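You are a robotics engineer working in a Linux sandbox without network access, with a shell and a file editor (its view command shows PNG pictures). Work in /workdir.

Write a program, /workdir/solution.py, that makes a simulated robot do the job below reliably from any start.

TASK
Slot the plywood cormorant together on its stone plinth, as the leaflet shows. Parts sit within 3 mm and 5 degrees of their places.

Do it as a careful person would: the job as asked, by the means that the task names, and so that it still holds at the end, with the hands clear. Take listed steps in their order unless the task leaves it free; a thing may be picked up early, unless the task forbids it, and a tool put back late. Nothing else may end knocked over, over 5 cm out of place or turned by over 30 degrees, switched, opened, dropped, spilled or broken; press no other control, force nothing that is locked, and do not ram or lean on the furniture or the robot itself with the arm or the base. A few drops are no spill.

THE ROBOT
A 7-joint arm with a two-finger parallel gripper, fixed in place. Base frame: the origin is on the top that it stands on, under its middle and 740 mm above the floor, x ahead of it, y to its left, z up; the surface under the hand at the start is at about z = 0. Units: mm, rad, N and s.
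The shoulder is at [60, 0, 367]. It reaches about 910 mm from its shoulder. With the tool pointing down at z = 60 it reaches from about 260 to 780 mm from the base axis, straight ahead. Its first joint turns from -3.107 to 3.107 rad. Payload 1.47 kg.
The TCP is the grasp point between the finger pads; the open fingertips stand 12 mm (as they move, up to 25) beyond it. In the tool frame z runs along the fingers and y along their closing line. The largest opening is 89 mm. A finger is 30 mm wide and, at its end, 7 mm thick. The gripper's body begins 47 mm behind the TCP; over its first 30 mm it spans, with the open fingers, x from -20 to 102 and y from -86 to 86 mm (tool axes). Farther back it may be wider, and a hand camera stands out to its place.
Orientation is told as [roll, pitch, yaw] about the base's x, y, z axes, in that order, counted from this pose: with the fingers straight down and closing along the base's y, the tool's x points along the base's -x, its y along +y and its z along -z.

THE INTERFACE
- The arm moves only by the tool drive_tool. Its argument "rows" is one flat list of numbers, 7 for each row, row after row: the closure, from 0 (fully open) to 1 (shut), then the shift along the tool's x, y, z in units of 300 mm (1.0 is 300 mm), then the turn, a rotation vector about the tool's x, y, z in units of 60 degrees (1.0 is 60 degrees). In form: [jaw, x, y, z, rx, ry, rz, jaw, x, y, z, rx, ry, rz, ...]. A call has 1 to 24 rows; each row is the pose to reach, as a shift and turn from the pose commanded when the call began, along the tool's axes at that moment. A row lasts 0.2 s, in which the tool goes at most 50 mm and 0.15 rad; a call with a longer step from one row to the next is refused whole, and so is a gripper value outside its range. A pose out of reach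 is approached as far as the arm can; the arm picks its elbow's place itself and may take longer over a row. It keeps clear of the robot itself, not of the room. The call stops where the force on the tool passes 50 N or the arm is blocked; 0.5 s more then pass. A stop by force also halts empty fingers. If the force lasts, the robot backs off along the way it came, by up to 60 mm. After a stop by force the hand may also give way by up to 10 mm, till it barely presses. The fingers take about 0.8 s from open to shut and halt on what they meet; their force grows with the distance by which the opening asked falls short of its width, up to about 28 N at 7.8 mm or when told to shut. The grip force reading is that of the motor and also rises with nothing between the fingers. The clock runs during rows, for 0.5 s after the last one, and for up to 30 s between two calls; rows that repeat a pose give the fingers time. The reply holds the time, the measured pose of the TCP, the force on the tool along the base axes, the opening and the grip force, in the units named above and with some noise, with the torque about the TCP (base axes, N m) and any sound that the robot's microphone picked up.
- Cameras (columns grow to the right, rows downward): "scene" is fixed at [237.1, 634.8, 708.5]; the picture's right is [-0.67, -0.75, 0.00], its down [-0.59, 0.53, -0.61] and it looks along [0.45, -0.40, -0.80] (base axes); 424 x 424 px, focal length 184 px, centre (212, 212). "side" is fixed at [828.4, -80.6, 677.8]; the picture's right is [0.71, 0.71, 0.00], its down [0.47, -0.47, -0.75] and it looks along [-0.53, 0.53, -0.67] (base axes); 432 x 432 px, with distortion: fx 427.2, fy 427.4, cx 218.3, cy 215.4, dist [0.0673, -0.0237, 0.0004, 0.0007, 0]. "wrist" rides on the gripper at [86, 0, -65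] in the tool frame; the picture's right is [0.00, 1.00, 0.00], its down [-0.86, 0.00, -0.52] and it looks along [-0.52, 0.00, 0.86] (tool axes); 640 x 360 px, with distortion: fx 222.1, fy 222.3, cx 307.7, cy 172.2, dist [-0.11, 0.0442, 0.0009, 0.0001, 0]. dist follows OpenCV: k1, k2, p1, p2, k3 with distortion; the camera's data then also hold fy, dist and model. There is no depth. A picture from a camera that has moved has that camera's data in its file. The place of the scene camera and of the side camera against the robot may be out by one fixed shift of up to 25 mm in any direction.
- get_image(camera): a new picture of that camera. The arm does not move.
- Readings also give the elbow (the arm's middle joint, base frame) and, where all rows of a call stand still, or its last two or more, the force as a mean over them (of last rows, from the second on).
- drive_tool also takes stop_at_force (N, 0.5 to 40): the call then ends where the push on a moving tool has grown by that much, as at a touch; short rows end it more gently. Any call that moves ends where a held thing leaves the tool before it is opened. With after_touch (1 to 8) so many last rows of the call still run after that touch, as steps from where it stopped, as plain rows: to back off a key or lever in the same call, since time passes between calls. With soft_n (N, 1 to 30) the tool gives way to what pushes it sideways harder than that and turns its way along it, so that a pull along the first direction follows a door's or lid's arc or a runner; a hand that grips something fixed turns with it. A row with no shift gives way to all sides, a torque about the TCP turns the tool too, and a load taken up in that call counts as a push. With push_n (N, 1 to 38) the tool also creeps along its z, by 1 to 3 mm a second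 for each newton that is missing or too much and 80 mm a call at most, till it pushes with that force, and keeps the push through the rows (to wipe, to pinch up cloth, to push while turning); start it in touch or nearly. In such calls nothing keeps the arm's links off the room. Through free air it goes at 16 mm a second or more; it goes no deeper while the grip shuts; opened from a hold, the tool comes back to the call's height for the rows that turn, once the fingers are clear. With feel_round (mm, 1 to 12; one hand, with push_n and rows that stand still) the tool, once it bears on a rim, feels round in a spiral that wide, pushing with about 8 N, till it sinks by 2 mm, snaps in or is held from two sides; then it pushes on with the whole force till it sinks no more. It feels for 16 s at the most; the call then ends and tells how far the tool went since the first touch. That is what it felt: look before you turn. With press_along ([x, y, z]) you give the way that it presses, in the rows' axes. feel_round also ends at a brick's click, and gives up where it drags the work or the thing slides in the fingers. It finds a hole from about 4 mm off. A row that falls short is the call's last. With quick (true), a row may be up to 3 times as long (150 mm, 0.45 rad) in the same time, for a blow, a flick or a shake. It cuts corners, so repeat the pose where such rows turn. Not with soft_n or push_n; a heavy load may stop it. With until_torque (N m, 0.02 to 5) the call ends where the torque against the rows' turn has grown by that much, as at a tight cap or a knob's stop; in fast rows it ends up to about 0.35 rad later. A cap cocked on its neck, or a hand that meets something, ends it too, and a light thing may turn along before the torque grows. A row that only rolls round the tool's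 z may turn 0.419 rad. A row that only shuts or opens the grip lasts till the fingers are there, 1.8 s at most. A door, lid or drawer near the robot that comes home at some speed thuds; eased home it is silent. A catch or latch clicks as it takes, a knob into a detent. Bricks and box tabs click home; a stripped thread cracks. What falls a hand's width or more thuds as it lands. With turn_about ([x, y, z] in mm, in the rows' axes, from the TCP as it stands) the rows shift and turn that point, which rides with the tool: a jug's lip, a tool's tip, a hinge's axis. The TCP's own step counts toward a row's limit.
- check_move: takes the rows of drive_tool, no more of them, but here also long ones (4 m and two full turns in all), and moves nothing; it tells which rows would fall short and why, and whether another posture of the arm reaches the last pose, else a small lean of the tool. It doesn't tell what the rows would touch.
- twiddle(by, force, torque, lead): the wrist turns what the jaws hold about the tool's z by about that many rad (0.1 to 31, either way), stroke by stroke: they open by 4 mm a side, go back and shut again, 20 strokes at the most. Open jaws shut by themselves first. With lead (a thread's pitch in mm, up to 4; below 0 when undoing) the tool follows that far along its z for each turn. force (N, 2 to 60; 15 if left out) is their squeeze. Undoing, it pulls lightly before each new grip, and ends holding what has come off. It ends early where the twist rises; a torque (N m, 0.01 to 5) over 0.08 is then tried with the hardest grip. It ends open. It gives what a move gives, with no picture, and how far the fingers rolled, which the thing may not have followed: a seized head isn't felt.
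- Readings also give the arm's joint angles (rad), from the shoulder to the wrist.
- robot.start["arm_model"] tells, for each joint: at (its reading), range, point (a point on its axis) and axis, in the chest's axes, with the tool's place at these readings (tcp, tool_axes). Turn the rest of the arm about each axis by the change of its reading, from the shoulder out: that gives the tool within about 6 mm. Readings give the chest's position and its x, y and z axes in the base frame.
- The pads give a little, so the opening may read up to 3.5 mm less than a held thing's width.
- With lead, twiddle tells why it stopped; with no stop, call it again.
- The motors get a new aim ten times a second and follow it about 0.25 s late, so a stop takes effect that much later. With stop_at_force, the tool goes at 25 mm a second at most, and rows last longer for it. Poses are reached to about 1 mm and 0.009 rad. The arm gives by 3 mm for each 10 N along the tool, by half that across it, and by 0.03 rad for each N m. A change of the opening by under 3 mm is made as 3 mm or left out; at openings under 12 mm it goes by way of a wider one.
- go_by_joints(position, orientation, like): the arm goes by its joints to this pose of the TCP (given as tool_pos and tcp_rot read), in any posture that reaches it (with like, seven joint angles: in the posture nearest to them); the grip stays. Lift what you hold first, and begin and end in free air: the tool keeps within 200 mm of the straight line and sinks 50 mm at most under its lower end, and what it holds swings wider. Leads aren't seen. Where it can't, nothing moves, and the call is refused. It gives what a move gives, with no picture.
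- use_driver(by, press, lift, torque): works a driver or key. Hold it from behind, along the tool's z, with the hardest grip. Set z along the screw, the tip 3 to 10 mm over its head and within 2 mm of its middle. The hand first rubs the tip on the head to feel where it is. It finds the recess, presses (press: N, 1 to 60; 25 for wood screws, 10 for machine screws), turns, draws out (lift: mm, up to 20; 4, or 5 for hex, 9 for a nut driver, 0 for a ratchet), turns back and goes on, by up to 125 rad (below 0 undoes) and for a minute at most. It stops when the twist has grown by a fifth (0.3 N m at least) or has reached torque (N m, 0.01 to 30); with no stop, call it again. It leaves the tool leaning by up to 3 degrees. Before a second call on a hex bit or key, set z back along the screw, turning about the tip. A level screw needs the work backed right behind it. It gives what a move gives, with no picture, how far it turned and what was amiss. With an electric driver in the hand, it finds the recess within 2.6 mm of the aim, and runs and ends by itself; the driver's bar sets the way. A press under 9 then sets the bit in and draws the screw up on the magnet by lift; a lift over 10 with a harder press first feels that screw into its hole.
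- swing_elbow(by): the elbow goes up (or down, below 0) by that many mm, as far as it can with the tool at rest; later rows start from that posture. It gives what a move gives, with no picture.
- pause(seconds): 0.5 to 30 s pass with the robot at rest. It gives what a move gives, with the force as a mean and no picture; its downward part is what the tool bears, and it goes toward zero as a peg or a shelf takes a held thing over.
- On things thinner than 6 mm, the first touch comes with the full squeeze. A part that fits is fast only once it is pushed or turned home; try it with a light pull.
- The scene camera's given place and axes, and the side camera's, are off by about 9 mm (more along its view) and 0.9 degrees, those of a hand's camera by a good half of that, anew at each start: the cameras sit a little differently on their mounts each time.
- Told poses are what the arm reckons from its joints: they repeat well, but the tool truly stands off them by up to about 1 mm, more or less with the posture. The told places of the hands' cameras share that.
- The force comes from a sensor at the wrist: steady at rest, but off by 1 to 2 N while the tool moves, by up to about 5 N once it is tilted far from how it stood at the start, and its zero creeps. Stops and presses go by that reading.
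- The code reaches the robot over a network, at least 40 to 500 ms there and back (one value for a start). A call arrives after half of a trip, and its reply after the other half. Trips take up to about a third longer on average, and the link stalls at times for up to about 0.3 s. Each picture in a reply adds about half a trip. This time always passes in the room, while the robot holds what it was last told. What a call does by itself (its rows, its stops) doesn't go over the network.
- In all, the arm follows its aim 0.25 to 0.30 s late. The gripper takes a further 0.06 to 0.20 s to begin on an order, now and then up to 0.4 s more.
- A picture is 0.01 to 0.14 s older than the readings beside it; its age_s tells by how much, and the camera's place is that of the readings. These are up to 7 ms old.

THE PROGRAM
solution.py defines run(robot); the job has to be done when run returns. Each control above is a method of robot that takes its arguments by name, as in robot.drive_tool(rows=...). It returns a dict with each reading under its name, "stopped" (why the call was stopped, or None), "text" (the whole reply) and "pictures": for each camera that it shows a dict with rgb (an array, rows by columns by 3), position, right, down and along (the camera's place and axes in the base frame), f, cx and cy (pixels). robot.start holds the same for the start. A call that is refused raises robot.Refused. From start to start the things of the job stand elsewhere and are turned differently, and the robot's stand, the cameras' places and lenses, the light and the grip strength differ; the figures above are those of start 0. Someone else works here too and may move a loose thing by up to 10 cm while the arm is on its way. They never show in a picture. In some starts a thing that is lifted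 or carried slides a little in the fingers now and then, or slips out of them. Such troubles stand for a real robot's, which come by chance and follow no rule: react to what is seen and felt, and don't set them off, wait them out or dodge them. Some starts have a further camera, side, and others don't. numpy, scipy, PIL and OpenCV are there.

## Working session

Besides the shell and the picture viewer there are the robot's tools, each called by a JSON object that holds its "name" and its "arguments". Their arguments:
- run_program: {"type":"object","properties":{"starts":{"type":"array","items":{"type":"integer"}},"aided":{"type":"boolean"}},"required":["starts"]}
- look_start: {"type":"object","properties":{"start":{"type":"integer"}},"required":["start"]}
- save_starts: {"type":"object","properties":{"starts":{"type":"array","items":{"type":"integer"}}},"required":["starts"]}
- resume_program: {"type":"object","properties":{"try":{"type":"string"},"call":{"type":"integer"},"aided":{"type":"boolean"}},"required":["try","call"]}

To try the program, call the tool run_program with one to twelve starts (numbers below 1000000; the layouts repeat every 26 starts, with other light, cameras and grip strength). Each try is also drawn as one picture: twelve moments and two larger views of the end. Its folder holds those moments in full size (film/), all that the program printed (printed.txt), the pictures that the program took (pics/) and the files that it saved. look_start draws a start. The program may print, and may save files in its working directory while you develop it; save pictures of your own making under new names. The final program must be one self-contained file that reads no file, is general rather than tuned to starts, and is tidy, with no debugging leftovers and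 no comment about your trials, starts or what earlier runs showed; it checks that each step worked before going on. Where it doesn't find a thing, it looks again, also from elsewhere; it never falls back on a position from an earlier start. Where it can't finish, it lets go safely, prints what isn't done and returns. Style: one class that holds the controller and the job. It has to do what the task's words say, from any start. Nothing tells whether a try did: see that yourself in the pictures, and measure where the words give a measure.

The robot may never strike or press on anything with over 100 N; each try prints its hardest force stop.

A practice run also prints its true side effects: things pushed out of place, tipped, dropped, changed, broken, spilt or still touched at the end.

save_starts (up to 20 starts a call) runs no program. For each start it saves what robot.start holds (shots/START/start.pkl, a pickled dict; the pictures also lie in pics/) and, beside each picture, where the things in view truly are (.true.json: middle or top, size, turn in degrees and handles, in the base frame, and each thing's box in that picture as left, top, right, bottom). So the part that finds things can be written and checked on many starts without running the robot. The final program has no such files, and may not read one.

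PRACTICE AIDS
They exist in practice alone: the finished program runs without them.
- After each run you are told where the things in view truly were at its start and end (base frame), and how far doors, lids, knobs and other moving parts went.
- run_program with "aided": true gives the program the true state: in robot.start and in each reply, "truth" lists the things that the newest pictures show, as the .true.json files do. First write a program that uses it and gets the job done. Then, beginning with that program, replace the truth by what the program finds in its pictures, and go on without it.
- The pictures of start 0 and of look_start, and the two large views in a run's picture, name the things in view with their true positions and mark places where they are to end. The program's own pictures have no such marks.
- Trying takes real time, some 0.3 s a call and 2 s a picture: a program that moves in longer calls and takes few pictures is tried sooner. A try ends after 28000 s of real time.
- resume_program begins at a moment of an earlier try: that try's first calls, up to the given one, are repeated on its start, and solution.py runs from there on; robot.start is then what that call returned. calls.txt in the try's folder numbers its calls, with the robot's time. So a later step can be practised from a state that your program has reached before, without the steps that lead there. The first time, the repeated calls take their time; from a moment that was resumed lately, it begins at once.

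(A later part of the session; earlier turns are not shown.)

{"name": "run_program", "arguments": {"starts": [1,4,7,10], "aided": true}}

```text
start 1: the program ran to its end; ended at 447 s after 231 calls; force stops 0; side effects: bird rib white is still touched; bird keel is still touched; picture: runs/014_start1/film.png
truly, at the start (base frame, mm): cormorant body section middle [235.0, 265.0, 95.0], turned -180.0 degrees; plywood rib middle [525.0, 490.0, 31.0], turned 180.0 degrees; plywood rib middle [525.0, 415.0, 37.0], turned 180.0 degrees; plywood rib middle [630.0, 415.0, 40.0], turned 180.0 degrees; plywood rib middle [525.0, 340.0, 38.0], turned 180.0 degrees; plywood rib middle [630.0, 490.0, 33.0], turned -180.0 degrees; tail fan middle [630.0, 340.0, 38.0], turned 180.0 degrees; plywood wing middle [98.0, 415.0, 58.0], turned 180.0 degrees; plywood wing middle [88.0, 340.0, 58.0], turned 180.0 degrees; plywood wave middle [90.0, 490.0, 30.0], turned -180.0 degrees; cormorant leaflet middle [392.0, 39.0, 133.0], turned -161.0 degrees; sculpture board middle [330.0, 380.0, 12.0], turned 180.0 degrees; stone plinth middle [330.0, 416.0, 27.0], turned 180.0 degrees
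truly, at the end (base frame, mm): cormorant body section middle [630.0, 471.0, 98.0], turned 88.0 degrees; plywood rib middle [525.0, 490.0, 31.0], turned 180.0 degrees; plywood rib middle [525.0, 415.0, 37.0], turned 180.0 degrees; plywood rib middle [631.0, 412.0, 41.0], turned -180.0 degrees; plywood rib middle [525.0, 340.0, 38.0], turned 180.0 degrees; plywood rib middle [629.0, 500.0, 113.0], turned -179.0 degrees; tail fan middle [630.0, 340.0, 38.0], turned 180.0 degrees; plywood wing middle [98.0, 415.0, 58.0], turned 180.0 degrees; plywood wing middle [88.0, 340.0, 58.0], turned 180.0 degrees; plywood wave middle [330.0, 452.0, 50.0], turned -180.0 degrees; stone plinth middle [330.0, 416.0, 27.0], turned 180.0 degrees; sculpture board middle [330.0, 380.0, 12.0], turned 180.0 degrees
Setback: the white part does not go in.
Setback: the sculpture is not where it was.
Traceback (most recent call last):
  File "solution.py", line 987, in build
    self.install(next(name for name in PARTS if name not in self.built))
    ~~~~~~~~~~~~^^^^^^^^^^^^^^^^^^^^^^^^^^^^^^^^^^^^^^^^^^^^^^^^^^^^^^^^
  File "solution.py", line 977, in install
    self.fit_in(name, way)
    ~~~~~~~~~~~^^^^^^^^^^^
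  File "solution.py", line 953, in fit_in
    self.insert(way, seat, JOINTS[name].entry, JOINTS[name].play)
    ~~~~~~~~~~~^^^^^^^^^^^^^^^^^^^^^^^^^^^^^^^^^^^^^^^^^^^^^^^^^^
  File "solution.py", line 931, in insert
    home = seat(view) @ shift((x, y, 0)) @ self.grip
           ~~~~^^^^^^
  File "solution.py", line 946, in seat
    raise RuntimeError('the sculpture is not where it was')
RuntimeError: the sculpture is not where it was

During handling of the above exception, another exception occurred:

Traceback (most recent call last):
  File "solution.py", line 1066, in run
    try: j.build()
         ~~~~~~~^^
  File "solution.py", line 991, in build
    self.put_back()
    ~~~~~~~~~~~~~^^
  File "solution.py", line 961, in put_back
    self.insert(way, lambda view: self.racks[name], RAIL_HEIGHT, 6)
    ~~~~~~~~~~~^^^^^^^^^^^^^^^^^^^^^^^^^^^^^^^^^^^^^^^^^^^^^^^^^^^^
  File "solution.py", line 926, in insert
    if not self.travel(above @ seat(None) @ self.grip):
           ~~~~~~~~~~~^^^^^^^^^^^^^^^^^^^^^^^^^^^^^^^^
  File "solution.py", line 461, in travel
    self.follow(poses)
    ~~~~~~~~~~~^^^^^^^
  File "solution.py", line 385, in follow
    raise RuntimeError(f'the arm stopped short ({self.now["stopped"]})')
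RuntimeError: the arm stopped short (None)
t 446.6 pics 46 real 549 cpu 34 jams ['wave 7', 'wave 7', 'wave 8', 'wave 9', 'wave 7', 'wave 10', 'wave 8', 'white 21', 'white 20', 'white 20', 'white 38', 'white 19', 'white 22', 'white 20', 'white 42', 'white 22', 'white 20', 'white 19', 'white 19']

start 4: the program ran to its end; ended at 593 s after 285 calls; force stops 0; side effects: none; picture: runs/014_start4/film.png
truly, at the start (base frame, mm): cormorant body section middle [354.0, -50.0, 95.0], turned 135.0 degrees; plywood rib middle [718.0, -95.0, 31.0], turned 135.0 degrees; plywood rib middle [665.0, -148.0, 37.0], turned 135.0 degrees; plywood rib middle [739.0, -222.0, 40.0], turned 135.0 degrees; plywood rib middle [612.0, -201.0, 38.0], turned 135.0 degrees; plywood rib middle [792.0, -169.0, 33.0], turned 135.0 degrees; tail fan middle [686.0, -275.0, 38.0], turned 135.0 degrees; plywood wing middle [363.0, 154.0, 58.0], turned 135.0 degrees; plywood wing middle [303.0, 108.0, 58.0], turned 135.0 degrees; plywood wave middle [410.0, 212.0, 30.0], turned 135.0 degrees; cormorant leaflet middle [288.0, -262.0, 133.0], turned 136.0 degrees; sculpture board middle [502.0, -35.0, 12.0], turned 135.0 degrees; stone plinth middle [528.0, -9.0, 27.0], turned 135.0 degrees
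truly, at the end (base frame, mm): cormorant body section middle [520.0, -11.0, 107.0], turned 135.0 degrees; plywood rib middle [567.0, -57.0, 104.0], turned -135.0 degrees; plywood rib middle [548.0, -39.0, 104.0], turned -136.0 degrees; plywood rib middle [529.0, -20.0, 104.0], turned -136.0 degrees; plywood rib middle [510.0, 0.0, 104.0], turned -136.0 degrees; plywood rib middle [490.0, 19.0, 104.0], turned -135.0 degrees; tail fan middle [588.0, -79.0, 112.0], turned -135.0 degrees; plywood wing middle [549.0, -14.0, 142.0], turned 135.0 degrees; plywood wing middle [523.0, -39.0, 142.0], turned 135.0 degrees; plywood wave middle [553.0, 16.0, 50.0], turned 135.0 degrees; stone plinth middle [528.0, -9.0, 27.0], turned 135.0 degrees; sculpture board middle [502.0, -35.0, 12.0], turned 135.0 degrees; cormorant leaflet middle [288.0, -262.0, 133.0], turned 136.0 degrees
The cormorant is complete.
t 592.9 pics 64 real 710 cpu 57 jams ['white 19', 'white 19', 'white 20']

start 7: the program ran to its end; ended at 808 s after 327 calls; force stops 0; side effects: bird wing0 is still touched; picture: runs/014_start7/film.png
truly, at the start (base frame, mm): cormorant body section middle [315.0, 465.0, 95.0], turned 90.0 degrees; plywood rib middle [540.0, 175.0, 31.0], turned 90.0 degrees; plywood rib middle [465.0, 175.0, 37.0], turned 90.0 degrees; plywood rib middle [465.0, 70.0, 40.0], turned 90.0 degrees; plywood rib middle [390.0, 175.0, 38.0], turned 90.0 degrees; plywood rib middle [540.0, 70.0, 33.0], turned 90.0 degrees; tail fan middle [390.0, 70.0, 38.0], turned 90.0 degrees; plywood wing middle [465.0, 602.0, 58.0], turned 90.0 degrees; plywood wing middle [390.0, 612.0, 58.0], turned 90.0 degrees; plywood wave middle [540.0, 610.0, 30.0], turned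 90.0 degrees; stone plinth middle [466.0, 370.0, 27.0], turned 90.0 degrees; sculpture board middle [430.0, 370.0, 12.0], turned 90.0 degrees
truly, at the end (base frame, mm): cormorant body section middle [459.0, 374.0, 107.0], turned 90.0 degrees; plywood rib middle [460.0, 308.0, 104.0], turned 180.0 degrees; plywood rib middle [459.0, 335.0, 104.0], turned 180.0 degrees; plywood rib middle [459.0, 362.0, 104.0], turned 180.0 degrees; plywood rib middle [459.0, 389.0, 104.0], turned -180.0 degrees; plywood rib middle [459.0, 416.0, 104.0], turned -179.0 degrees; tail fan middle [459.0, 278.0, 112.0], turned 180.0 degrees; plywood wing middle [466.0, 597.0, 63.0], turned 90.0 degrees; plywood wing middle [440.0, 352.0, 142.0], turned 90.0 degrees; plywood wave middle [502.0, 370.0, 50.0], turned 90.0 degrees; stone plinth middle [467.0, 370.0, 27.0], turned 90.0 degrees; sculpture board middle [430.0, 370.0, 12.0], turned 90.0 degrees; cormorant leaflet middle [105.0, 420.0, 133.0], turned 99.0 degrees
Setback: the wave part does not sit in its place.
Setback: there is no way to carry the wing2 part.
Setback: there is no way to carry the wing2 part.
Traceback (most recent call last):
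  File "solution.py", line 987, in build
    self.install(next(name for name in PARTS if name not in self.built))
    ~~~~~~~~~~~~^^^^^^^^^^^^^^^^^^^^^^^^^^^^^^^^^^^^^^^^^^^^^^^^^^^^^^^^
  File "solution.py", line 977, in install
    self.fit_in(name, way)
    ~~~~~~~~~~~^^^^^^^^^^^
  File "solution.py", line 953, in fit_in
    self.insert(way, seat, JOINTS[name].entry, JOINTS[name].play)
    ~~~~~~~~~~~^^^^^^^^^^^^^^^^^^^^^^^^^^^^^^^^^^^^^^^^^^^^^^^^^^
  File "solution.py", line 927, in insert
    raise RuntimeError(f'there is no way to carry the {self.held} part')
RuntimeError: there is no way to carry the wing2 part

During handling of the above exception, another exception occurred:

Traceback (most recent call last):
  File "solution.py", line 1066, in run
    try: j.build()
         ~~~~~~~^^
  File "solution.py", line 991, in build
    self.put_back()
    ~~~~~~~~~~~~~^^
  File "solution.py", line 961, in put_back
    self.insert(way, lambda view: self.racks[name], RAIL_HEIGHT, 6)
    ~~~~~~~~~~~^^^^^^^^^^^^^^^^^^^^^^^^^^^^^^^^^^^^^^^^^^^^^^^^^^^^
  File "solution.py", line 926, in insert
    if not self.travel(above @ seat(None) @ self.grip):
           ~~~~~~~~~~~^^^^^^^^^^^^^^^^^^^^^^^^^^^^^^^^
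  File "solution.py", line 461, in travel
    self.follow(poses)
    ~~~~~~~~~~~^^^^^^^
  File "solution.py", line 385, in follow
    raise RuntimeError(f'the arm stopped short ({self.now["stopped"]})')
RuntimeError: the arm stopped short (None)
t 808.2 pics 71 real 903 cpu 86 jams ['wave 9', 'wave 8', 'wave 6']

start 10: the program ran to its end; ended at 577 s after 281 calls; force stops 0; side effects: none; picture: runs/014_start10/film.png
truly, at the start (base frame, mm): cormorant body section middle [215.0, 464.0, 95.0], turned 90.0 degrees; plywood rib middle [440.0, 175.0, 31.0], turned 90.0 degrees; plywood rib middle [365.0, 175.0, 37.0], turned 90.0 degrees; plywood rib middle [365.0, 70.0, 40.0], turned 90.0 degrees; plywood rib middle [290.0, 175.0, 38.0], turned 90.0 degrees; plywood rib middle [440.0, 70.0, 33.0], turned 90.0 degrees; tail fan middle [290.0, 70.0, 38.0], turned 90.0 degrees; plywood wing middle [365.0, 602.0, 58.0], turned 90.0 degrees; plywood wing middle [290.0, 612.0, 58.0], turned 90.0 degrees; plywood wave middle [440.0, 610.0, 30.0], turned 90.0 degrees; cormorant leaflet middle [-2.0, 426.0, 133.0], turned 99.0 degrees
truly, at the end (base frame, mm): cormorant body section middle [359.0, 375.0, 107.0], turned 90.0 degrees; plywood rib middle [359.0, 309.0, 104.0], turned -180.0 degrees; plywood rib middle [358.0, 335.0, 104.0], turned -180.0 degrees; plywood rib middle [358.0, 362.0, 104.0], turned 180.0 degrees; plywood rib middle [359.0, 389.0, 104.0], turned -180.0 degrees; plywood rib middle [359.0, 416.0, 104.0], turned 180.0 degrees; tail fan middle [358.0, 278.0, 112.0], turned 180.0 degrees; plywood wing middle [422.0, 577.0, 26.0], turned 49.0 degrees; plywood wing middle [339.0, 352.0, 141.0], turned 90.0 degrees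; plywood wave middle [402.0, 370.0, 50.0], turned 90.0 degrees; stone plinth middle [367.0, 370.0, 27.0], turned 90.0 degrees; sculpture board middle [330.0, 370.0, 12.0], turned 90.0 degrees; cormorant leaflet middle [-2.0, 426.0, 133.0], turned 99.0 degrees
Setback: the sculpture is not where it was.
Traceback (most recent call last):
  File "solution.py", line 987, in build
    self.install(next(name for name in PARTS if name not in self.built))
    ~~~~~~~~~~~~^^^^^^^^^^^^^^^^^^^^^^^^^^^^^^^^^^^^^^^^^^^^^^^^^^^^^^^^
  File "solution.py", line 977, in install
    self.fit_in(name, way)
    ~~~~~~~~~~~^^^^^^^^^^^
  File "solution.py", line 953, in fit_in
    self.insert(way, seat, JOINTS[name].entry, JOINTS[name].play)
    ~~~~~~~~~~~^^^^^^^^^^^^^^^^^^^^^^^^^^^^^^^^^^^^^^^^^^^^^^^^^^
  File "solution.py", line 931, in insert
    home = seat(view) @ shift((x, y, 0)) @ self.grip
           ~~~~^^^^^^
  File "solution.py", line 946, in seat
    raise RuntimeError('the sculpture is not where it was')
RuntimeError: the sculpture is not where it was

During handling of the above exception, another exception occurred:

Traceback (most recent call last):
  File "solution.py", line 1066, in run
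    try: j.build()
         ~~~~~~~^^
  File "solution.py", line 991, in build
    self.put_back()
    ~~~~~~~~~~~~~^^
  File "solution.py", line 961, in put_back
    self.insert(way, lambda view: self.racks[name], RAIL_HEIGHT, 6)
    ~~~~~~~~~~~^^^^^^^^^^^^^^^^^^^^^^^^^^^^^^^^^^^^^^^^^^^^^^^^^^^^
  File "solution.py", line 926, in insert
    if not self.travel(above @ seat(None) @ self.grip):
           ~~~~~~~~~~~^^^^^^^^^^^^^^^^^^^^^^^^^^^^^^^^
  File "solution.py", line 461, in travel
    self.follow(poses)
    ~~~~~~~~~~~^^^^^^^
  File "solution.py", line 384, in follow
    if not self.drive(poses, **options):
           ~~~~~~~~~~^^^^^^^^^^^^^^^^^^
  File "solution.py", line 1050, in drive
    try: ok=super().drive(poses,**k)
            ~~~~~~~~~~~~~^^^^^^^^^^^
  File "solution.py", line 378, in drive
    raise RuntimeError(f'the {name} part slipped out of the fingers')
RuntimeError: the wing2 part slipped out of the fingers
t 576.8 pics 61 real 680 cpu 55 jams ['wave 11', 'white 24']
```

```bash
cd /workdir && for r in 1; do grep -v "^[0-9]* *fit .* 11 " runs/014_start$r/full.txt | cut -c1-150 | sed -n 1,175p; done
```

```text
2 unwind -0.71
34 unwind -0.97
60 mount [ 5.8  2.7  3.6 -0.7  0.5  0.2] ground 10.8 missing []
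86    fit wave 1 [11, 12] [-0.3 -0.3  1.5 -0.6 -0.  -0.1] 0.98
86    fit wave 1 [11, 12] [-0.3 -0.1  1.3  0.   0.  -0.1] 0.98
86 located wave [0.8 0.3 0. ] tilt 0
86 plan wave cost 0.2 rise 0.0 [  0.   -0.   44.7   0.   -0.  180. ] cpu 0.1
107 picked wave 6.0 [0.5 0.2 0.1] tilt 0
110    fit wave 1 [13] [-0.  -0.9  2.6  0.   0.   0.1] 0.77
110 grip [ 1.4 -0.   0.4] tilt 1 -> [ 1.4  0.9 -2.2] tilt 1 slide 0.0
110    fit plinth 1 [13] [ 1.   0.7 -0.   0.   0.   0. ] 0.97
110    fit plinth 1 [13] [ 0.   0.7 -0.   0.   0.  -0. ] 0.97
115 down False h 6.6 [-0.3, 0.6, 0.3] [ 1.2 -0.2  0.4] tilt 0
116    fit wave 1 [14] [-0.  -0.1 -0.5  0.   0.  -0.1] 0.89
116 grip [ 1.1 -0.6  0.7] tilt 0 -> [ 1.1 -0.5  1.3] tilt 0 slide 0.0
116    fit plinth 1 [14] [ 1.2 -0.2 -0.   0.   0.   0. ] 1.00
116    fit plinth 1 [14] [-0.  -0.2 -0.   0.   0.   0. ] 1.00
121 down False h 7.1 [-0.2, 0.2, -0.1] [ 1.3 -0.  -0.1] tilt 0
122    fit wave 1 [15] [-0.  -0.8  0.8 -0.   0.  -0.2] 0.85
122 grip [0.2 0.3 0.4] tilt 1 -> [ 0.2  1.  -0.4] tilt 1 slide 0.0
122    fit plinth 1 [15] [ 0.6  0.  -0.   0.   0.   0.1] 1.00
122    fit plinth 1 [15] [-0.  0. -0.  0.  0.  0.] 0.99
130 down False h 7.9 [-0.5, 0.0, 0.6] [1.3 0.2 0.1] tilt 0
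131    fit wave 1 [16] [-0.   0.2  0.1 -0.   0.  -0.2] 0.89
131 grip [ 1.  -0.3  0.6] tilt 1 -> [ 1.  -0.5  0.5] tilt 1 slide 0.0
131    fit plinth 1 [16] [ 0.8 -0.1 -0.   0.   0.   0. ] 1.00
131    fit plinth 1 [16] [ 0.1 -0.2 -0.   0.   0.  -0.1] 0.84
138 down False h 8.8 [0.6, 0.3, -0.2] [0.9 0.  0.2] tilt 1
139    fit wave 1 [17] [-0.  -0.3 -0.4 -0.   0.   0.1] 0.95
139 grip [ 0.9 -0.  -0.3] tilt 0 -> [0.9 0.3 0.1] tilt 0 slide 0.0
139    fit plinth 1 [17] [ 1.2  0.3 -0.   0.   0.   0.1] 0.97
139    fit plinth 1 [17] [-0.1  0.2 -0.   0.   0.   0.1] 0.95
142 down False h 6.7 [0.1, 0.0, -0.1] [ 0.7 -0.6  0.3] tilt 0
144    fit wave 1 [18] [-0.  -0.3  0.3  0.  -0.   0.1] 0.80
144 grip [ 1.  -0.2  0.3] tilt 0 -> [1. 0. 0.] tilt 0 slide 0.0
144    fit plinth 1 [18] [ 1.3 -0.1 -0.   0.   0.  -0. ] 1.00
144    fit plinth 1 [18] [ 0.  -0.1 -0.   0.   0.  -0. ] 0.97
150 down False h 10.0 [-0.2, 0.1, 0.3] [ 0.7  0.1 -0. ] tilt 0
152    fit wave 1 [19] [-0.  -0.2  0.3 -0.   0.  -0. ] 0.93
152 grip [ 1.  -0.3  0.6] tilt 0 -> [ 1.  -0.2  0.3] tilt 0 slide 0.0
152    fit plinth 1 [19] [ 1.2 -0.1 -0.   0.   0.  -0. ] 1.00
152    fit plinth 1 [19] [ 0.  -0.1 -0.   0.   0.  -0. ] 1.00
159 down False h 8.4 [0.4, -0.2, -0.4] [ 1.4 -0.2  0.6] tilt 0
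160    fit wave 1 [20] [-0.  -0.1  2.7  0.   0.  -0. ] 0.79
160 grip [ 1.3 -0.1  0.5] tilt 1 -> [ 1.3  0.  -2.2] tilt 1 slide 0.0
160    fit plinth 1 [20] [ 0.8  0.  -0.   0.   0.   0. ] 1.00
160    fit plinth 1 [20] [ 0. -0. -0.  0.  0. -0.] 0.88
165 down False h 3.2 [0.1, 3.0, -1.6] [ 1.3  0.5 -0.2] tilt 1
182    fit plinth 1 [21, 22] [ 0.2 -0.2  0.5  0.   0.   0.2] 0.89
182    fit wave 1 [21, 22] [ 0.3  0.   1.9 -0.3  0.2 -0.1] 0.97
182 INSPECT wave True [-0.  -0.5  0. ] tilt 0
185 unwind 0.874
196    fit body 1 [23, 24] [-0.5 -0.   0.9 -0.2  0.4  0.1] 0.71
196    fit body 1 [23, 24] [-0.4  0.1  0.7  0.   0.  -0. ] 0.68
196 located body [ 0.3 -0.2 -0.1] tilt 0
196 plan body cost 0.0 rise 0.0 [  5.    0.  102.7   0.   -0.    0. ] cpu 0.0
207 picked body 6.0 [-0.  -0.6  0.2] tilt 0
211    fit body 1 [25] [-0.   0.7  2.7  0.  -0.  -0.2] 0.80
211 grip [ 0.4 -0.   0.5] tilt 0 -> [ 0.4 -0.8 -2.2] tilt 0 slide 0.0
211    fit plinth 2 [25] [ 0.4 -0.1 -0.   0.   0.  -0.1] 0.95
211    fit plinth 2 [25] [-0.  -0.1 -0.   0.   0.  -0.1] 0.92
216 down True h -0.0 [-0.8, -0.8, 2.4] [-0.5 -0.3 -0.1] tilt 0
227    fit plinth 2 [26, 27] [ 0.   0.1  0.1  0.   0.  -0.1] 0.80
227    fit body 1 [26, 27] [ 0.  -0.4  1.4 -0.1  0.2 -0. ] 0.85
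227 INSPECT body True [-0.8 -0.5 -0.1] tilt 0
229 unwind 1.541
241    fit white 1 [28, 29] [-0.3 -0.5  0.1  0.6  1.2 -0. ] 0.84
241    fit white 1 [28, 29] [-0.3 -0.5  0.1  0.   0.  -0. ] 0.83
241 located white [-0.4  0.6 -0.6] tilt 0
241 plan white cost 8.1 rise 0.0 [-23.4   0.   40.  -12.6   0.  179.6] cpu 5.4
262 picked white 6.0 [-0.1  0.3 -0.4] tilt 0
267    fit white 1 [30] [-0.2 -1.4 -1.5  0.   1.  -0.1] 0.15
267 grip [-1.9 -1.4 -0.7] tilt 0 -> [-1.8 -0.   0.7] tilt 0 slide 0.0
267    fit plinth 3 [30] [-0.1  0.1 -0.   0.   0.   0.1] 0.84
267    fit body 1 [30] [0.1 0.  0.  0.  0.  0. ] 0.68
276 down False h 21.2 [-1.4, -0.2, 1.2] [-1.7 -1.8 -0.3] tilt 0
278    fit white 1 [31] [-0.2 -1.3  0.8  0.   0.4 -0.1] 0.25
278 grip [-1.6 -1.1 -0.1] tilt 0 -> [-1.3  0.2 -0.9] tilt 0 slide 0.0
278    fit plinth 3 [31] [-0.4  0.1 -0.   0.   0.   0.1] 0.84
278    fit body 1 [31] [-0.2  0.   0.   0.   0.   0. ] 0.76
284 down False h 19.7 [-0.6, -0.3, 0.5] [-1.6 -1.9 -0.8] tilt 0
286    fit white 1 [32] [-0.3 -1.2 -0.9  0.   1.3 -0.1] 0.25
286 grip [-2.  -1.7 -0.6] tilt 0 -> [-1.6 -0.5  0.2] tilt 0 slide 0.0
286    fit plinth 3 [32] [-0.1 -0.1 -0.   0.   0.   0.1] 0.83
286    fit body 1 [32] [0. 0. 0. 0. 0. 0.] 0.73
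295 down False h 19.9 [-0.3, -0.3, 0.5] [-1.4 -1.3 -0. ] tilt 0
297    fit white 1 [33] [-0.3 -1.4  0.1  0.   0.9 -0.1] 0.25
297 grip [-1.9 -1.   0. ] tilt 0 -> [-1.5  0.4 -0.2] tilt 0 slide 0.0
297    fit plinth 3 [33] [-0.4  0.1 -0.   0.   0.   0.2] 0.84
297    fit body 1 [33] [-0.2  0.   0.   0.   0.   0. ] 0.74
304 down False h 38.0 [-0.5, 0.0, -0.4] [-1.9 -2.1 -0.1] tilt 0
306    fit white 1 [34] [-0.6 -1.3 -1.7  0.   2.4 -0.1] 0.30
306 grip [-2.1 -1.8 -0.4] tilt 0 -> [-1.5 -0.5  1.3] tilt 0 slide 0.0
306    fit plinth 3 [34] [ 0.   0.1 -0.   0.   0.   0.1] 0.85
306    fit body 1 [34] [0.3 0.  0.  0.  0.  0. ] 0.75
312 down False h 19.4 [-0.7, 1.0, -0.3] [-1.7 -1.3 -0.5] tilt 0
314    fit white 1 [35] [-0.5 -1.4  0.8  0.   1.2 -0.1] 0.30
314 grip [-1.6 -2.  -0.2] tilt 0 -> [-1.  -0.6 -0.9] tilt 0 slide 0.0
314    fit plinth 3 [35] [-0.2  0.  -0.   0.   0.   0.1] 0.85
314    fit body 1 [35] [-0.2  0.   0.   0.   0.   0. ] 0.73
321 down False h 22.0 [0.2, -0.2, 0.8] [-2.5 -1.4 -0.1] tilt 1
322    fit white 1 [36] [-0.4 -1.  -2.1  0.   2.  -0.1] 0.30
322 grip [-1.7 -1.6 -0.7] tilt 1 -> [-1.2 -0.6  1.3] tilt 1 slide 0.1
322    fit plinth 3 [36] [-0.2  0.2 -0.   0.   0.   0.1] 0.84
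322    fit body 1 [36] [-0.  0.  0.  0.  0.  0.] 0.73
331 down False h 19.9 [-0.2, -0.1, 0.6] [-1.9 -1.7 -0. ] tilt 0
333    fit white 1 [37] [-0.3 -1.2  0.5  0.   0.6 -0.1] 0.25
333 grip [-1.9 -1.3 -0.5] tilt 0 -> [-1.6 -0.1 -1.1] tilt 0 slide 0.0
333    fit plinth 3 [37] [-0.1  0.1 -0.   0.   0.   0.2] 0.85
333    fit body 1 [37] [0. 0. 0. 0. 0. 0.] 0.74
340 down False h 41.7 [-0.4, 0.0, 0.5] [-1.9 -1.4 -0.8] tilt 0
342    fit white 1 [38] [-0.5 -1.3 -1.1  0.   1.9 -0.1] 0.30
342 grip [-1.8 -2.  -0.2] tilt 0 -> [-1.2 -0.7  0.9] tilt 0 slide 0.0
342    fit plinth 3 [38] [-0.2  0.  -0.   0.   0.   0.1] 0.85
342    fit body 1 [38] [-0.1  0.   0.   0.   0.   0. ] 0.72
351 down False h 22.2 [-0.3, 0.1, 0.8] [-2.  -1.7 -0.3] tilt 0
353    fit white 1 [39] [-0.4 -1.2 -1.3  0.   1.7 -0.1] 0.25
353 grip [-2.3 -1.2 -0.3] tilt 0 -> [-1.9 -0.   1. ] tilt 0 slide 0.0
353    fit plinth 3 [39] [-0.3 -0.1 -0.   0.   0.   0.1] 0.85
353    fit body 1 [39] [0. 0. 0. 0. 0. 0.] 0.75
363 down False h 19.7 [-0.1, -0.5, 0.0] [-2.1 -1.2 -0.8] tilt 0
371    fit white 1 [40] [ 0.2 -0.5  2.6  0.  -1.6 -0.1] 0.96
371 grip [-0.8 -0.1 -0.7] tilt 0 -> [-1.1  0.4 -3.3] tilt 0 slide 0.0
379 down True h -70.3 [-1.0, -0.9, 2.6] [-0.3 -0.2 -0.8] tilt 0
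390    fit white 1 [41, 42] [-0.8 -0.4  0.4 -0.8  1.  -0.9] 0.84
390    fit white 1 [41, 42] [-0.8 -0.4  0.4  0.   0.  -0.7] 0.85
390 located white [ 0.5  0.2 -0.6] tilt 0
390 plan white cost 8.1 rise 0.0 [-23.4   0.   40.  -12.6   0.  179.6] cpu 5.6
411 picked white 6.0 [-0.5  0.   0.2] tilt 0
416    fit white 1 [43] [-0.5 -1.9  0.9  0.   1.  -0.1] 0.30
416 grip [-1.4 -2.2 -0.7] tilt 0 -> [-0.9 -0.3 -1.6] tilt 0 slide 0.0
416    fit plinth 3 [43] [-0.3  0.  -0.   0.   0.   0. ] 0.85
416    fit body 1 [43] [0.1 0.  0.  0.  0.  0. ] 0.74
426 down False h 19.3 [-0.3, -0.1, 0.8] [-1.4 -1.9 -0.4] tilt 0
428    fit white 1 [44] [-0.5 -1.3  1.   0.   0.8 -0.1] 0.30
428 grip [-0.9 -1.9 -0.2] tilt 0 -> [-0.4 -0.6 -1.2] tilt 0 slide 0.0
428    fit plinth 3 [44] [-0.1 -0.2 -0.   0.   0.   0.1] 0.84
428    fit body 1 [44] [0.4 0.  0.  0.  0.  0. ] 0.72
437 down False h 19.5 [-1.5, 0.1, 1.3] [-1.9 -1.7 -0.6] tilt 0
439    fit white 1 [45] [-0.4 -1.3 -0.8  0.   1.3 -0.1] 0.30
439 grip [-1.2 -1.3 -0.2] tilt 0 -> [-0.8 -0.1  0.6] tilt 0 slide 0.0
439    fit plinth 3 [45] [-0.4 -0.1 -0.   0.   0.   0. ] 0.39
447 STOP None [-1.8, 4.9, 14.7] [-3.2  9.7 13.7 -0.9 -1.   0.6] [0.918, 1.3, -0.391, 0.752, 0.323, 1.011, 0.663]
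```

```bash
cd /workdir && for r in 4 7 10; do echo == $r; grep -v "^[0-9]* *fit " runs/014_start$r/full.txt | grep -v "picked\|unwind\|located" | cut -c1-130; done
```

```text
== 4
54 mount [ 0.2 -6.2 -4.   0.4  0.2  0.1] ground 10.6 missing []
73 plan wave cost 0.3 rise 0.0 [-0.   0.  44.7  0.  -0.   0. ] cpu 0.1
89 grip [-0.6 -0.9  0.1] tilt 1 -> [-0.6 -0.5 -2.8] tilt 1 slide 0.0
97 down False h -0.2 [-0.4, 0.5, 0.7] [-0.2 -0.9  0.2] tilt 0
106 INSPECT wave True [0.  0.1 0. ] tilt 0
119 plan body cost 0.1 rise 0.0 [  5.    0.  102.7   0.   -0.    0. ] cpu 0.0
136 grip [-0.5  0.9 -4.8] tilt 1 -> [-0.5 -0.5  2. ] tilt 1 slide 4.8
144 down False h 5.5 [-0.5, 0.5, 0.6] [-0.4  1.6 -5.6] tilt 0
153 INSPECT body True [ 0.2 -0.1 -0.2] tilt 0
161 plan white cost 8.2 rise 0.0 [-23.4   0.   40.  -12.6   0.  179.6] cpu 4.6
184 grip [-0.8  0.3 -0.3] tilt 1 -> [-1.2  0.2 -1. ] tilt 1 slide 0.0
193 down False h 19.3 [-0.4, 0.6, 1.0] [-0.7  1.2  0.6] tilt 0
194 grip [-1.  -0.2  0.2] tilt 0 -> [-1.5 -0.4 -0. ] tilt 0 slide 0.0
203 down False h 19.4 [-0.6, 0.6, 1.1] [-1.2  0.7 -0.5] tilt 0
205 grip [-0.5  0.3  0.4] tilt 0 -> [-0.9 -0.   0. ] tilt 0 slide 0.0
214 down False h 19.6 [-0.1, 0.4, 1.7] [-0.6  0.3  0.3] tilt 0
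216 grip [-0.4  0.4 -0.5] tilt 0 -> [-0.8  0.1 -0.7] tilt 0 slide 0.0
222 down False h 10.5 [0.4, 1.0, -0.4] [-0.8 -0.   0.4] tilt 1
232 INSPECT white True [-0.7  0.3 -0.1] tilt 0
240 plan yellow cost 6.0 rise 18.0 [  0.   -0.   61.7   0.   -0.  180. ] cpu 3.5
262 grip [-1.2  1.3  0. ] tilt 0 -> [-1.2  0.9  1.2] tilt 0 slide 0.0
271 down True h 17.7 [0.0, 0.3, 0.0] [-1.1  1.   0.2] tilt 0
281 INSPECT yellow True [-0.8  0.4 -0.1] tilt 0
291 plan orange cost 5.0 rise 14.5 [-0.   0.  65.7  0.  -0.   0. ] cpu 3.9
315 grip [ 0.7 -0.9 -0.6] tilt 0 -> [ 0.7 -0.9  0.9] tilt 0 slide 0.0
323 down True h 14.3 [-0.7, 0.3, 0.4] [ 1.2 -0.3 -0.4] tilt 0
333 INSPECT orange True [-0.8  0.7 -0.1] tilt 0
341 plan red cost 5.4 rise 15.5 [-0.   0.  59.7  0.  -0.   0. ] cpu 4.7
366 grip [ 1.9 -0.4 -0.4] tilt 0 -> [ 1.9 -0.4  0. ] tilt 0 slide 0.0
376 down True h 16.6 [0.2, 0.5, 0.2] [ 1.6 -1.1 -0.7] tilt 0
386 INSPECT red True [ 0.1  0.  -0.1] tilt 0
394 plan brown cost 6.0 rise 12.5 [-3.4  0.  51.5  0.  -8.   0. ] cpu 4.7
413 grip [ 0.1 -0.9 -0.4] tilt 0 -> [-0.1 -0.5  1. ] tilt 0 slide 0.0
422 down True h 12.3 [-0.3, 0.1, 0.4] [ 0.2 -1.2 -0.4] tilt 0
432 INSPECT brown True [-0.   0.3 -0.1] tilt 0
450 plan tail cost 0.7 rise 0.0 [  0.   -0.   57.7   0.   -0.  180. ] cpu 0.1
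471 grip [0.4 0.9 0.3] tilt 0 -> [0.4 0.4 0.7] tilt 0 slide 0.0
481 down True h -1.4 [0.2, -0.8, 3.1] [0.2 1.6 0.4] tilt 1
490 INSPECT tail True [-0.7  0.1  0. ] tilt 0
500 plan wing1 cost 0.2 rise 0.0 [ -8.   -0.   78.7   0.   -0.  180. ] cpu 0.1
518 grip [ 0.7  0.9 -0.4] tilt 0 -> [ 0.7  0.3 -1.9] tilt 0 slide 0.0
525 down True h -0.4 [-0.4, 0.5, 3.2] [1.1 1.1 0.5] tilt 0
535 INSPECT wing1 True [0.3 1.4 0.1] tilt 1
549 plan wing2 cost 0.2 rise 0.0 [ -8.   -0.   78.7   0.   -0.  180. ] cpu 0.1
570 grip [-0.9  1.4  0.1] tilt 1 -> [-0.9  0.6 -1.1] tilt 1 slide 0.0
580 down True h -0.1 [-0.2, 0.6, 3.0] [-0.6  1.9  0. ] tilt 1
590 INSPECT wing2 True [-0.5 -0.2 -0.1] tilt 0
== 7
14 no route [555.  406.8 247.8] False
40 no route [573.9 543.4 272. ] False
40 no route [573.9 543.4 272. ] False
61 mount [ 0.9 -0.   7.9 -0.9  0.3 -0. ] ground 10.6 missing []
81 plan wave cost 5.2 rise 0.0 [10.   0.  48.6  0.  24.   0. ] cpu 0.8
104 grip [ 0.8  0.7 -0.4] tilt 1 -> [-0.   0.  -2.2] tilt 1 slide 0.0
108 down False h 9.0 [-0.1, -0.1, 0.6] [ 0.2 -0.2  0. ] tilt 1
110 grip [ 1.2  0.5 -0.2] tilt 1 -> [-2.3 -0.1 -8. ] tilt 1 slide 0.0
118 down False h 8.5 [0.2, -0.2, 0.0] [ 1.2 -0.1 -0.5] tilt 1
119 grip [ 0.7  0.1 -0.6] tilt 1 -> [-0.3 -0.4 -2.7] tilt 1 slide 0.0
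124 down False h 4.8 [0.5, 2.4, 0.7] [ 1.  -0.  -0.8] tilt 3
144 INSPECT wave False [-0.   0.5  4. ] tilt 3
148 no route [443.1 324.2 340. ] False
155 plan wave cost 0.0 rise 0.0 [-0.   0.  44.7  0.  -0.   0. ] cpu 0.1
171 grip [ 0.6 -0.5 -1.3] tilt 1 -> [ 0.6 -0.6 -1.4] tilt 1 slide 0.0
175 down False h 6.2 [0.3, -0.2, -0.2] [ 0.   1.2 -1.2] tilt 2
177 grip [ 0.7  0.5 -1.3] tilt 1 -> [ 0.7  0.  -1.4] tilt 1 slide 0.0
186 down False h 2.0 [1.1, -0.2, 0.7] [ 0.2  1.  -1. ] tilt 1
197 INSPECT wave True [-0.1  0.5  0. ] tilt 0
211 plan body cost 1.3 rise 0.0 [  5.    0.  102.7   0.   -0.    0. ] cpu 0.0
235 grip [-0.3 -0.3  0.6] tilt 0 -> [-0.3 -0.8  1. ] tilt 0 slide 0.0
240 down True h -0.0 [0.0, -0.8, 2.5] [-0.1  0.9 -0.2] tilt 0
268 INSPECT body True [-0.7  0.5 -0.2] tilt 0
277 plan white cost 7.7 rise 0.0 [-23.4   0.   40.  -12.6   0.  179.6] cpu 5.1
310 grip [ 2.2  0.6 -0.7] tilt 0 -> [ 2.   0.9 -2.6] tilt 0 slide 0.0
324 down False h 0.6 [0.1, -0.4, 1.3] [ 2.1  1.  -0.7] tilt 2
342 INSPECT white True [-0.4 -0.8 -0.1] tilt 0
352 plan yellow cost 6.1 rise 18.0 [-0.   0.  61.7  0.  -0.   0. ] cpu 4.9
374 grip [-2.3 -0.5  0.5] tilt 1 -> [-2.3 -0.2  2.5] tilt 1 slide 0.0
385 down True h 18.5 [0.2, -0.5, 0.0] [-1.5 -0.3  0.5] tilt 1
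403 INSPECT yellow True [-0.3 -0.6 -0.1] tilt 0
413 plan orange cost 4.8 rise 14.5 [-0.   0.  65.7  0.  -0.   0. ] cpu 4.1
438 grip [-2.1 -1.3  1.4] tilt 1 -> [-2.1 -1.2  5.2] tilt 1 slide 1.7
451 down True h 14.6 [1.2, -0.1, 0.0] [-2.4 -1.3  1.3] tilt 0
462 INSPECT orange True [-0.4 -0.  -0.1] tilt 0
472 plan red cost 5.3 rise 15.5 [-0.   0.  59.7  0.  -0.   0. ] cpu 4.6
498 grip [-1.4 -0.7 -0.4] tilt 0 -> [-1.4 -1.1  4. ] tilt 0 slide 2.3
506 down True h 15.5 [0.3, -0.6, 0.0] [-1.4 -1.1 -0.6] tilt 1
529 INSPECT red True [-0.4 -0.9 -0.1] tilt 0
539 plan brown cost 5.9 rise 12.5 [  3.4  -0.   51.5  12.6   0.  179.6] cpu 4.9
561 grip [-1.  -1.4  0.1] tilt 1 -> [-0.9  0.2  0.6] tilt 1 slide 0.0
568 down True h 11.9 [0.4, -0.3, 0.6] [-0.5 -1.1 -0. ] tilt 0
579 INSPECT brown True [-0.5 -0.3 -0.1] tilt 0
589 plan tail cost 0.6 rise 0.0 [-0.   0.  57.7  0.  -0.   0. ] cpu 0.1
609 grip [0.9 1.2 0.7] tilt 0 -> [ 0.9 -0.3 -1.6] tilt 0 slide 0.0
620 down True h -1.5 [0.3, -1.1, 1.3] [0.5 1.3 0.5] tilt 0
632 INSPECT tail True [-0.3  0.2  0. ] tilt 0
643 plan wing1 cost 0.2 rise 0.0 [ -8.   -0.   78.7   0.   -0.  180. ] cpu 0.1
666 grip [-0.6 -0.2 -0.1] tilt 1 -> [-0.6  1.3 -2.1] tilt 1 slide 0.0
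679 down False h 0.5 [0.0, -0.7, 1.1] [-0.5 -0.2 -0.4] tilt 0
699 INSPECT wing1 True [0.1 2.9 0.1] tilt 2
699 no route [396.9 315.1 340. ] False
703 no route [441.1 591.7 147.5] True
703 no route [428.5 596.3 168.6] True
703 no route [415.9 600.9 189.8] True
703 no route [403.4 605.5 210.9] True
703 no route [390.8 610.1 232. ] True
703 no route [426.6 572.9 138.1] True
703 no route [410.7 573.3 157.4] True
703 no route [394.9 573.6 176.8] True
703 no route [379.1 574.  196.2] True
703 no route [473.3 595.3 150.5] True
703 no route [482.4 586.2 171.9] True
703 no route [491.6 577.2 193.4] True
703 no route [500.7 568.2 214.8] True
726 plan wing2 cost 0.4 rise 0.0 [ -8.   -0.   78.7   0.   -0.  180. ] cpu 0.1
749 no route [477.2 344.6 218.3] True
754 grip [ 1.   1.2 -0. ] tilt 0 -> [1.  2.2 0.1] tilt 0 slide 0.0
762 down True h -84.2 [-0.4, -0.7, 3.4] [1.4 1.6 0.2] tilt 0
785 plan wing2 cost 0.6 rise 0.0 [ -8.   -0.   78.7   0.   -0.  180. ] cpu 0.1
803 no route [477.2 344.6 218.6] True
808 STOP None [0.1, 0.0, 9.5] [-3.4 -1.6  8.7  0.5 -0.3 -0. ] [0.974, 1.269, 0.005, 0.63, -0.01, 1.234, -0.593]
== 10
54 mount [ 6.7 -1.4 -0.2 -0.3 -0.3 -0.1] ground 11.2 missing []
74 plan wave cost 1.1 rise 0.0 [-0.   0.  44.7  0.  -0.   0. ] cpu 0.1
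94 grip [ 0.5 -0.9 -4. ] tilt 0 -> [ 0.5 -1.2 -5.1] tilt 0 slide 0.0
100 down False h 10.6 [-0.4, 0.0, -0.2] [ 0.5 -0.9 -4.6] tilt 0
101 grip [-0.2 -0.8 -4. ] tilt 0 -> [-0.2 -0.9 -3.3] tilt 0 slide 0.0
108 down False h 4.3 [-0.5, -0.2, 0.0] [ 0.6 -1.  -4.3] tilt 0
117 INSPECT wave True [-0.   0.5  0. ] tilt 0
126 plan body cost 1.8 rise 0.0 [  1.6  -0.  104.5 -12.6  -0.  179.6] cpu 0.1
144 grip [0.4 0.3 0.2] tilt 0 -> [0.1 0.6 2.1] tilt 0 slide 0.0
152 down False h 0.1 [-0.2, -0.2, 1.0] [-0.6  0.5 -0.2] tilt 0
163 INSPECT body True [-0.7  0.5 -0.2] tilt 0
175 plan white cost 7.6 rise 0.0 [-23.4   0.   40.   -0.   -8.   -0. ] cpu 4.4
199 grip [ 1.9  0.6 -1.5] tilt 4 -> [ 1.9  0.6 -1.5] tilt 4 slide 0.0
206 down False h 24.3 [-0.1, -0.6, -1.0] [ 2.6  0.4 -1.4] tilt 3
208 grip [ 1.8  0.2 -2.2] tilt 3 -> [ 1.8  0.2 -2.2] tilt 3 slide 0.0
218 down False h 1.5 [0.2, 0.6, 1.0] [ 2.5  0.6 -1.6] tilt 3
228 INSPECT white True [-0.8 -0.2 -0.1] tilt 0
236 plan yellow cost 6.0 rise 18.0 [  0.   -0.   61.7   0.   -0.  180. ] cpu 3.3
264 grip [-1.   0.3  0.1] tilt 0 -> [-1.   1.2 -0.2] tilt 0 slide 0.0
270 down True h 18.4 [0.4, -0.3, 0.0] [-1.8 -0.1 -0.5] tilt 0
280 INSPECT yellow True [-0.8 -0.3 -0.1] tilt 0
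289 plan orange cost 4.8 rise 14.5 [  0.   -0.   65.7   0.   -0.  180. ] cpu 4.2
314 grip [-2.3 -0.4 -0.7] tilt 1 -> [-2.3  0.9 -3.3] tilt 1 slide 0.0
326 down True h 13.9 [0.6, 0.3, 0.0] [-2.4 -0.1  0.1] tilt 1
336 INSPECT orange True [-0.9 -0.3 -0.1] tilt 0
349 plan red cost 5.3 rise 15.5 [  0.   -0.   59.7   0.   -0.  180. ] cpu 4.8
373 grip [-1.9 -0.4  0. ] tilt 0 -> [-1.9  0.7 -1.9] tilt 0 slide 0.0
383 down True h 15.7 [0.1, 0.2, -0.2] [-1.1 -0.1  0.2] tilt 0
392 INSPECT red True [-1.   0.3 -0.1] tilt 0
400 plan brown cost 5.9 rise 12.5 [  3.4  -0.   51.5  12.6   0.  179.6] cpu 4.3
423 grip [-1.8 -0.1 -0.5] tilt 1 -> [-1.9  0.4 -0.7] tilt 1 slide 0.0
432 down True h 12.1 [0.5, 0.1, -0.4] [-1.4 -0.5 -0.2] tilt 1
442 INSPECT brown True [-0.9  0.1 -0.1] tilt 0
451 plan tail cost 0.6 rise 0.0 [-0.   0.  57.7  0.  -0.   0. ] cpu 0.1
474 grip [ 1.7  0.7 -0.8] tilt 1 -> [ 1.7 -0.  -5.1] tilt 1 slide 0.0
481 down True h -1.3 [0.2, -1.5, 1.6] [ 1.2  0.1 -0.7] tilt 0
491 INSPECT tail True [-0.6  1.   0. ] tilt 0
501 plan wing1 cost 0.2 rise 0.0 [ -8.   -0.   78.7   0.   -0.  180. ] cpu 0.1
519 grip [ 1.7  1.1 -0. ] tilt 1 -> [ 1.7  1.2 -2. ] tilt 1 slide 0.0
529 down False h -0.4 [-0.1, -0.4, 0.3] [1.  1.1 0.5] tilt 0
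539 INSPECT wing1 True [ 0.9  3.5 -0.6] tilt 2
552 plan wing2 cost 0.1 rise 0.0 [ -8.   -0.   78.7   0.   -0.  180. ] cpu 0.1
571 grip [1.5 2.5 0.2] tilt 1 -> [ 1.5  2.6 -1.4] tilt 1 slide 0.0
```

```bash
cd /workdir && tail -32 runs/014_start7/full.txt | cut -c1-170; tail -12 runs/014_start10/full.txt | cut -c1-170; tail -8 runs/014_start7/calls.txt;  tail -4 runs/014_start10/calls.txt
```

```text
699 INSPECT wing1 True [0.1 2.9 0.1] tilt 2
699 no route [396.9 315.1 340. ] False
703 no route [441.1 591.7 147.5] True
703 no route [428.5 596.3 168.6] True
703 no route [415.9 600.9 189.8] True
703 no route [403.4 605.5 210.9] True
703 no route [390.8 610.1 232. ] True
703 no route [426.6 572.9 138.1] True
703 no route [410.7 573.3 157.4] True
703 no route [394.9 573.6 176.8] True
703 no route [379.1 574.  196.2] True
703 no route [473.3 595.3 150.5] True
703 no route [482.4 586.2 171.9] True
703 no route [491.6 577.2 193.4] True
703 no route [500.7 568.2 214.8] True
726    fit wing2 1 [66, 67] [-0.7  0.4  1.6 -0.   0.2 -0.5] 0.86
726    fit wing2 1 [66, 67] [-0.6  0.5  1.6  0.   0.  -0.6] 0.86
726 located wing2 [1.1 1.  0. ] tilt 0
726 plan wing2 cost 0.4 rise 0.0 [ -8.   -0.   78.7   0.   -0.  180. ] cpu 0.1
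749 picked wing2 6.0 [0.9 1.5 0.5] tilt 0
749 no route [477.2 344.6 218.3] True
754    fit wing2 1 [68] [-0.  -1.  -0.1 -0.   0.  -0.2] 0.55
754 grip [ 1.   1.2 -0. ] tilt 0 -> [1.  2.2 0.1] tilt 0 slide 0.0
762 down True h -84.2 [-0.4, -0.7, 3.4] [1.4 1.6 0.2] tilt 0
771 unwind 2.302
785    fit wing2 1 [69, 70] [ 1.4  0.3  0.8  1.9 -0.5  0.5] 0.75
785    fit wing2 1 [69, 70] [1.  0.3 0.7 0.  0.  0.4] 0.81
785 located wing2 [0.3 1.8 0. ] tilt 0
785 plan wing2 cost 0.6 rise 0.0 [ -8.   -0.   78.7   0.   -0.  180. ] cpu 0.1
803 picked wing2 6.0 [ 0.7  0.9 -0.1] tilt 0
803 no route [477.2 344.6 218.6] True
808 STOP None [0.1, 0.0, 9.5] [-3.4 -1.6  8.7  0.5 -0.3 -0. ] [0.974, 1.269, 0.005, 0.63, -0.01, 1.234, -0.593]
539    fit body 7 [56, 57] [ 0.1  0.1  0.  -0.5  0.  -0.3] 0.69
539    fit wing1 1 [56, 57] [-0.2  0.8  0.9 -1.  -0.1 -0.5] 0.87
539 INSPECT wing1 True [ 0.9  3.5 -0.6] tilt 2
543 unwind 0.616
552    fit wing2 1 [58, 59] [-0.3 -0.8  1.2 -0.1  0.4 -0.1] 0.94
552    fit wing2 1 [58, 59] [-0.5 -0.8  1.4  0.   0.  -0.1] 0.96
552 located wing2 [1.4 2.1 0. ] tilt 0
552 plan wing2 cost 0.1 rise 0.0 [ -8.   -0.   78.7   0.   -0.  180. ] cpu 0.1
566 picked wing2 6.0 [ 1.2  1.6 -0. ] tilt 0
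571    fit wing2 1 [60] [-0.  -0.   1.7  0.  -0.  -0. ] 0.64
571 grip [1.5 2.5 0.2] tilt 1 -> [ 1.5  2.6 -1.4] tilt 1 slide 0.0
571    fit plinth 10 [60] [-0.5 -0.6 -0.   0.   0.   0.4] 0.39
320 793.9 s drive_tool
321 795.2 s drive_tool
322 796.5 s drive_tool
323 798.8 s drive_tool
324 800.7 s drive_tool
325 803.0 s drive_tool
326 806.3 s drive_tool
327 808.2 s drive_tool
278 571.0 s drive_tool
279 571.0 s get_image
280 573.2 s drive_tool
281 576.8 s drive_tool
```

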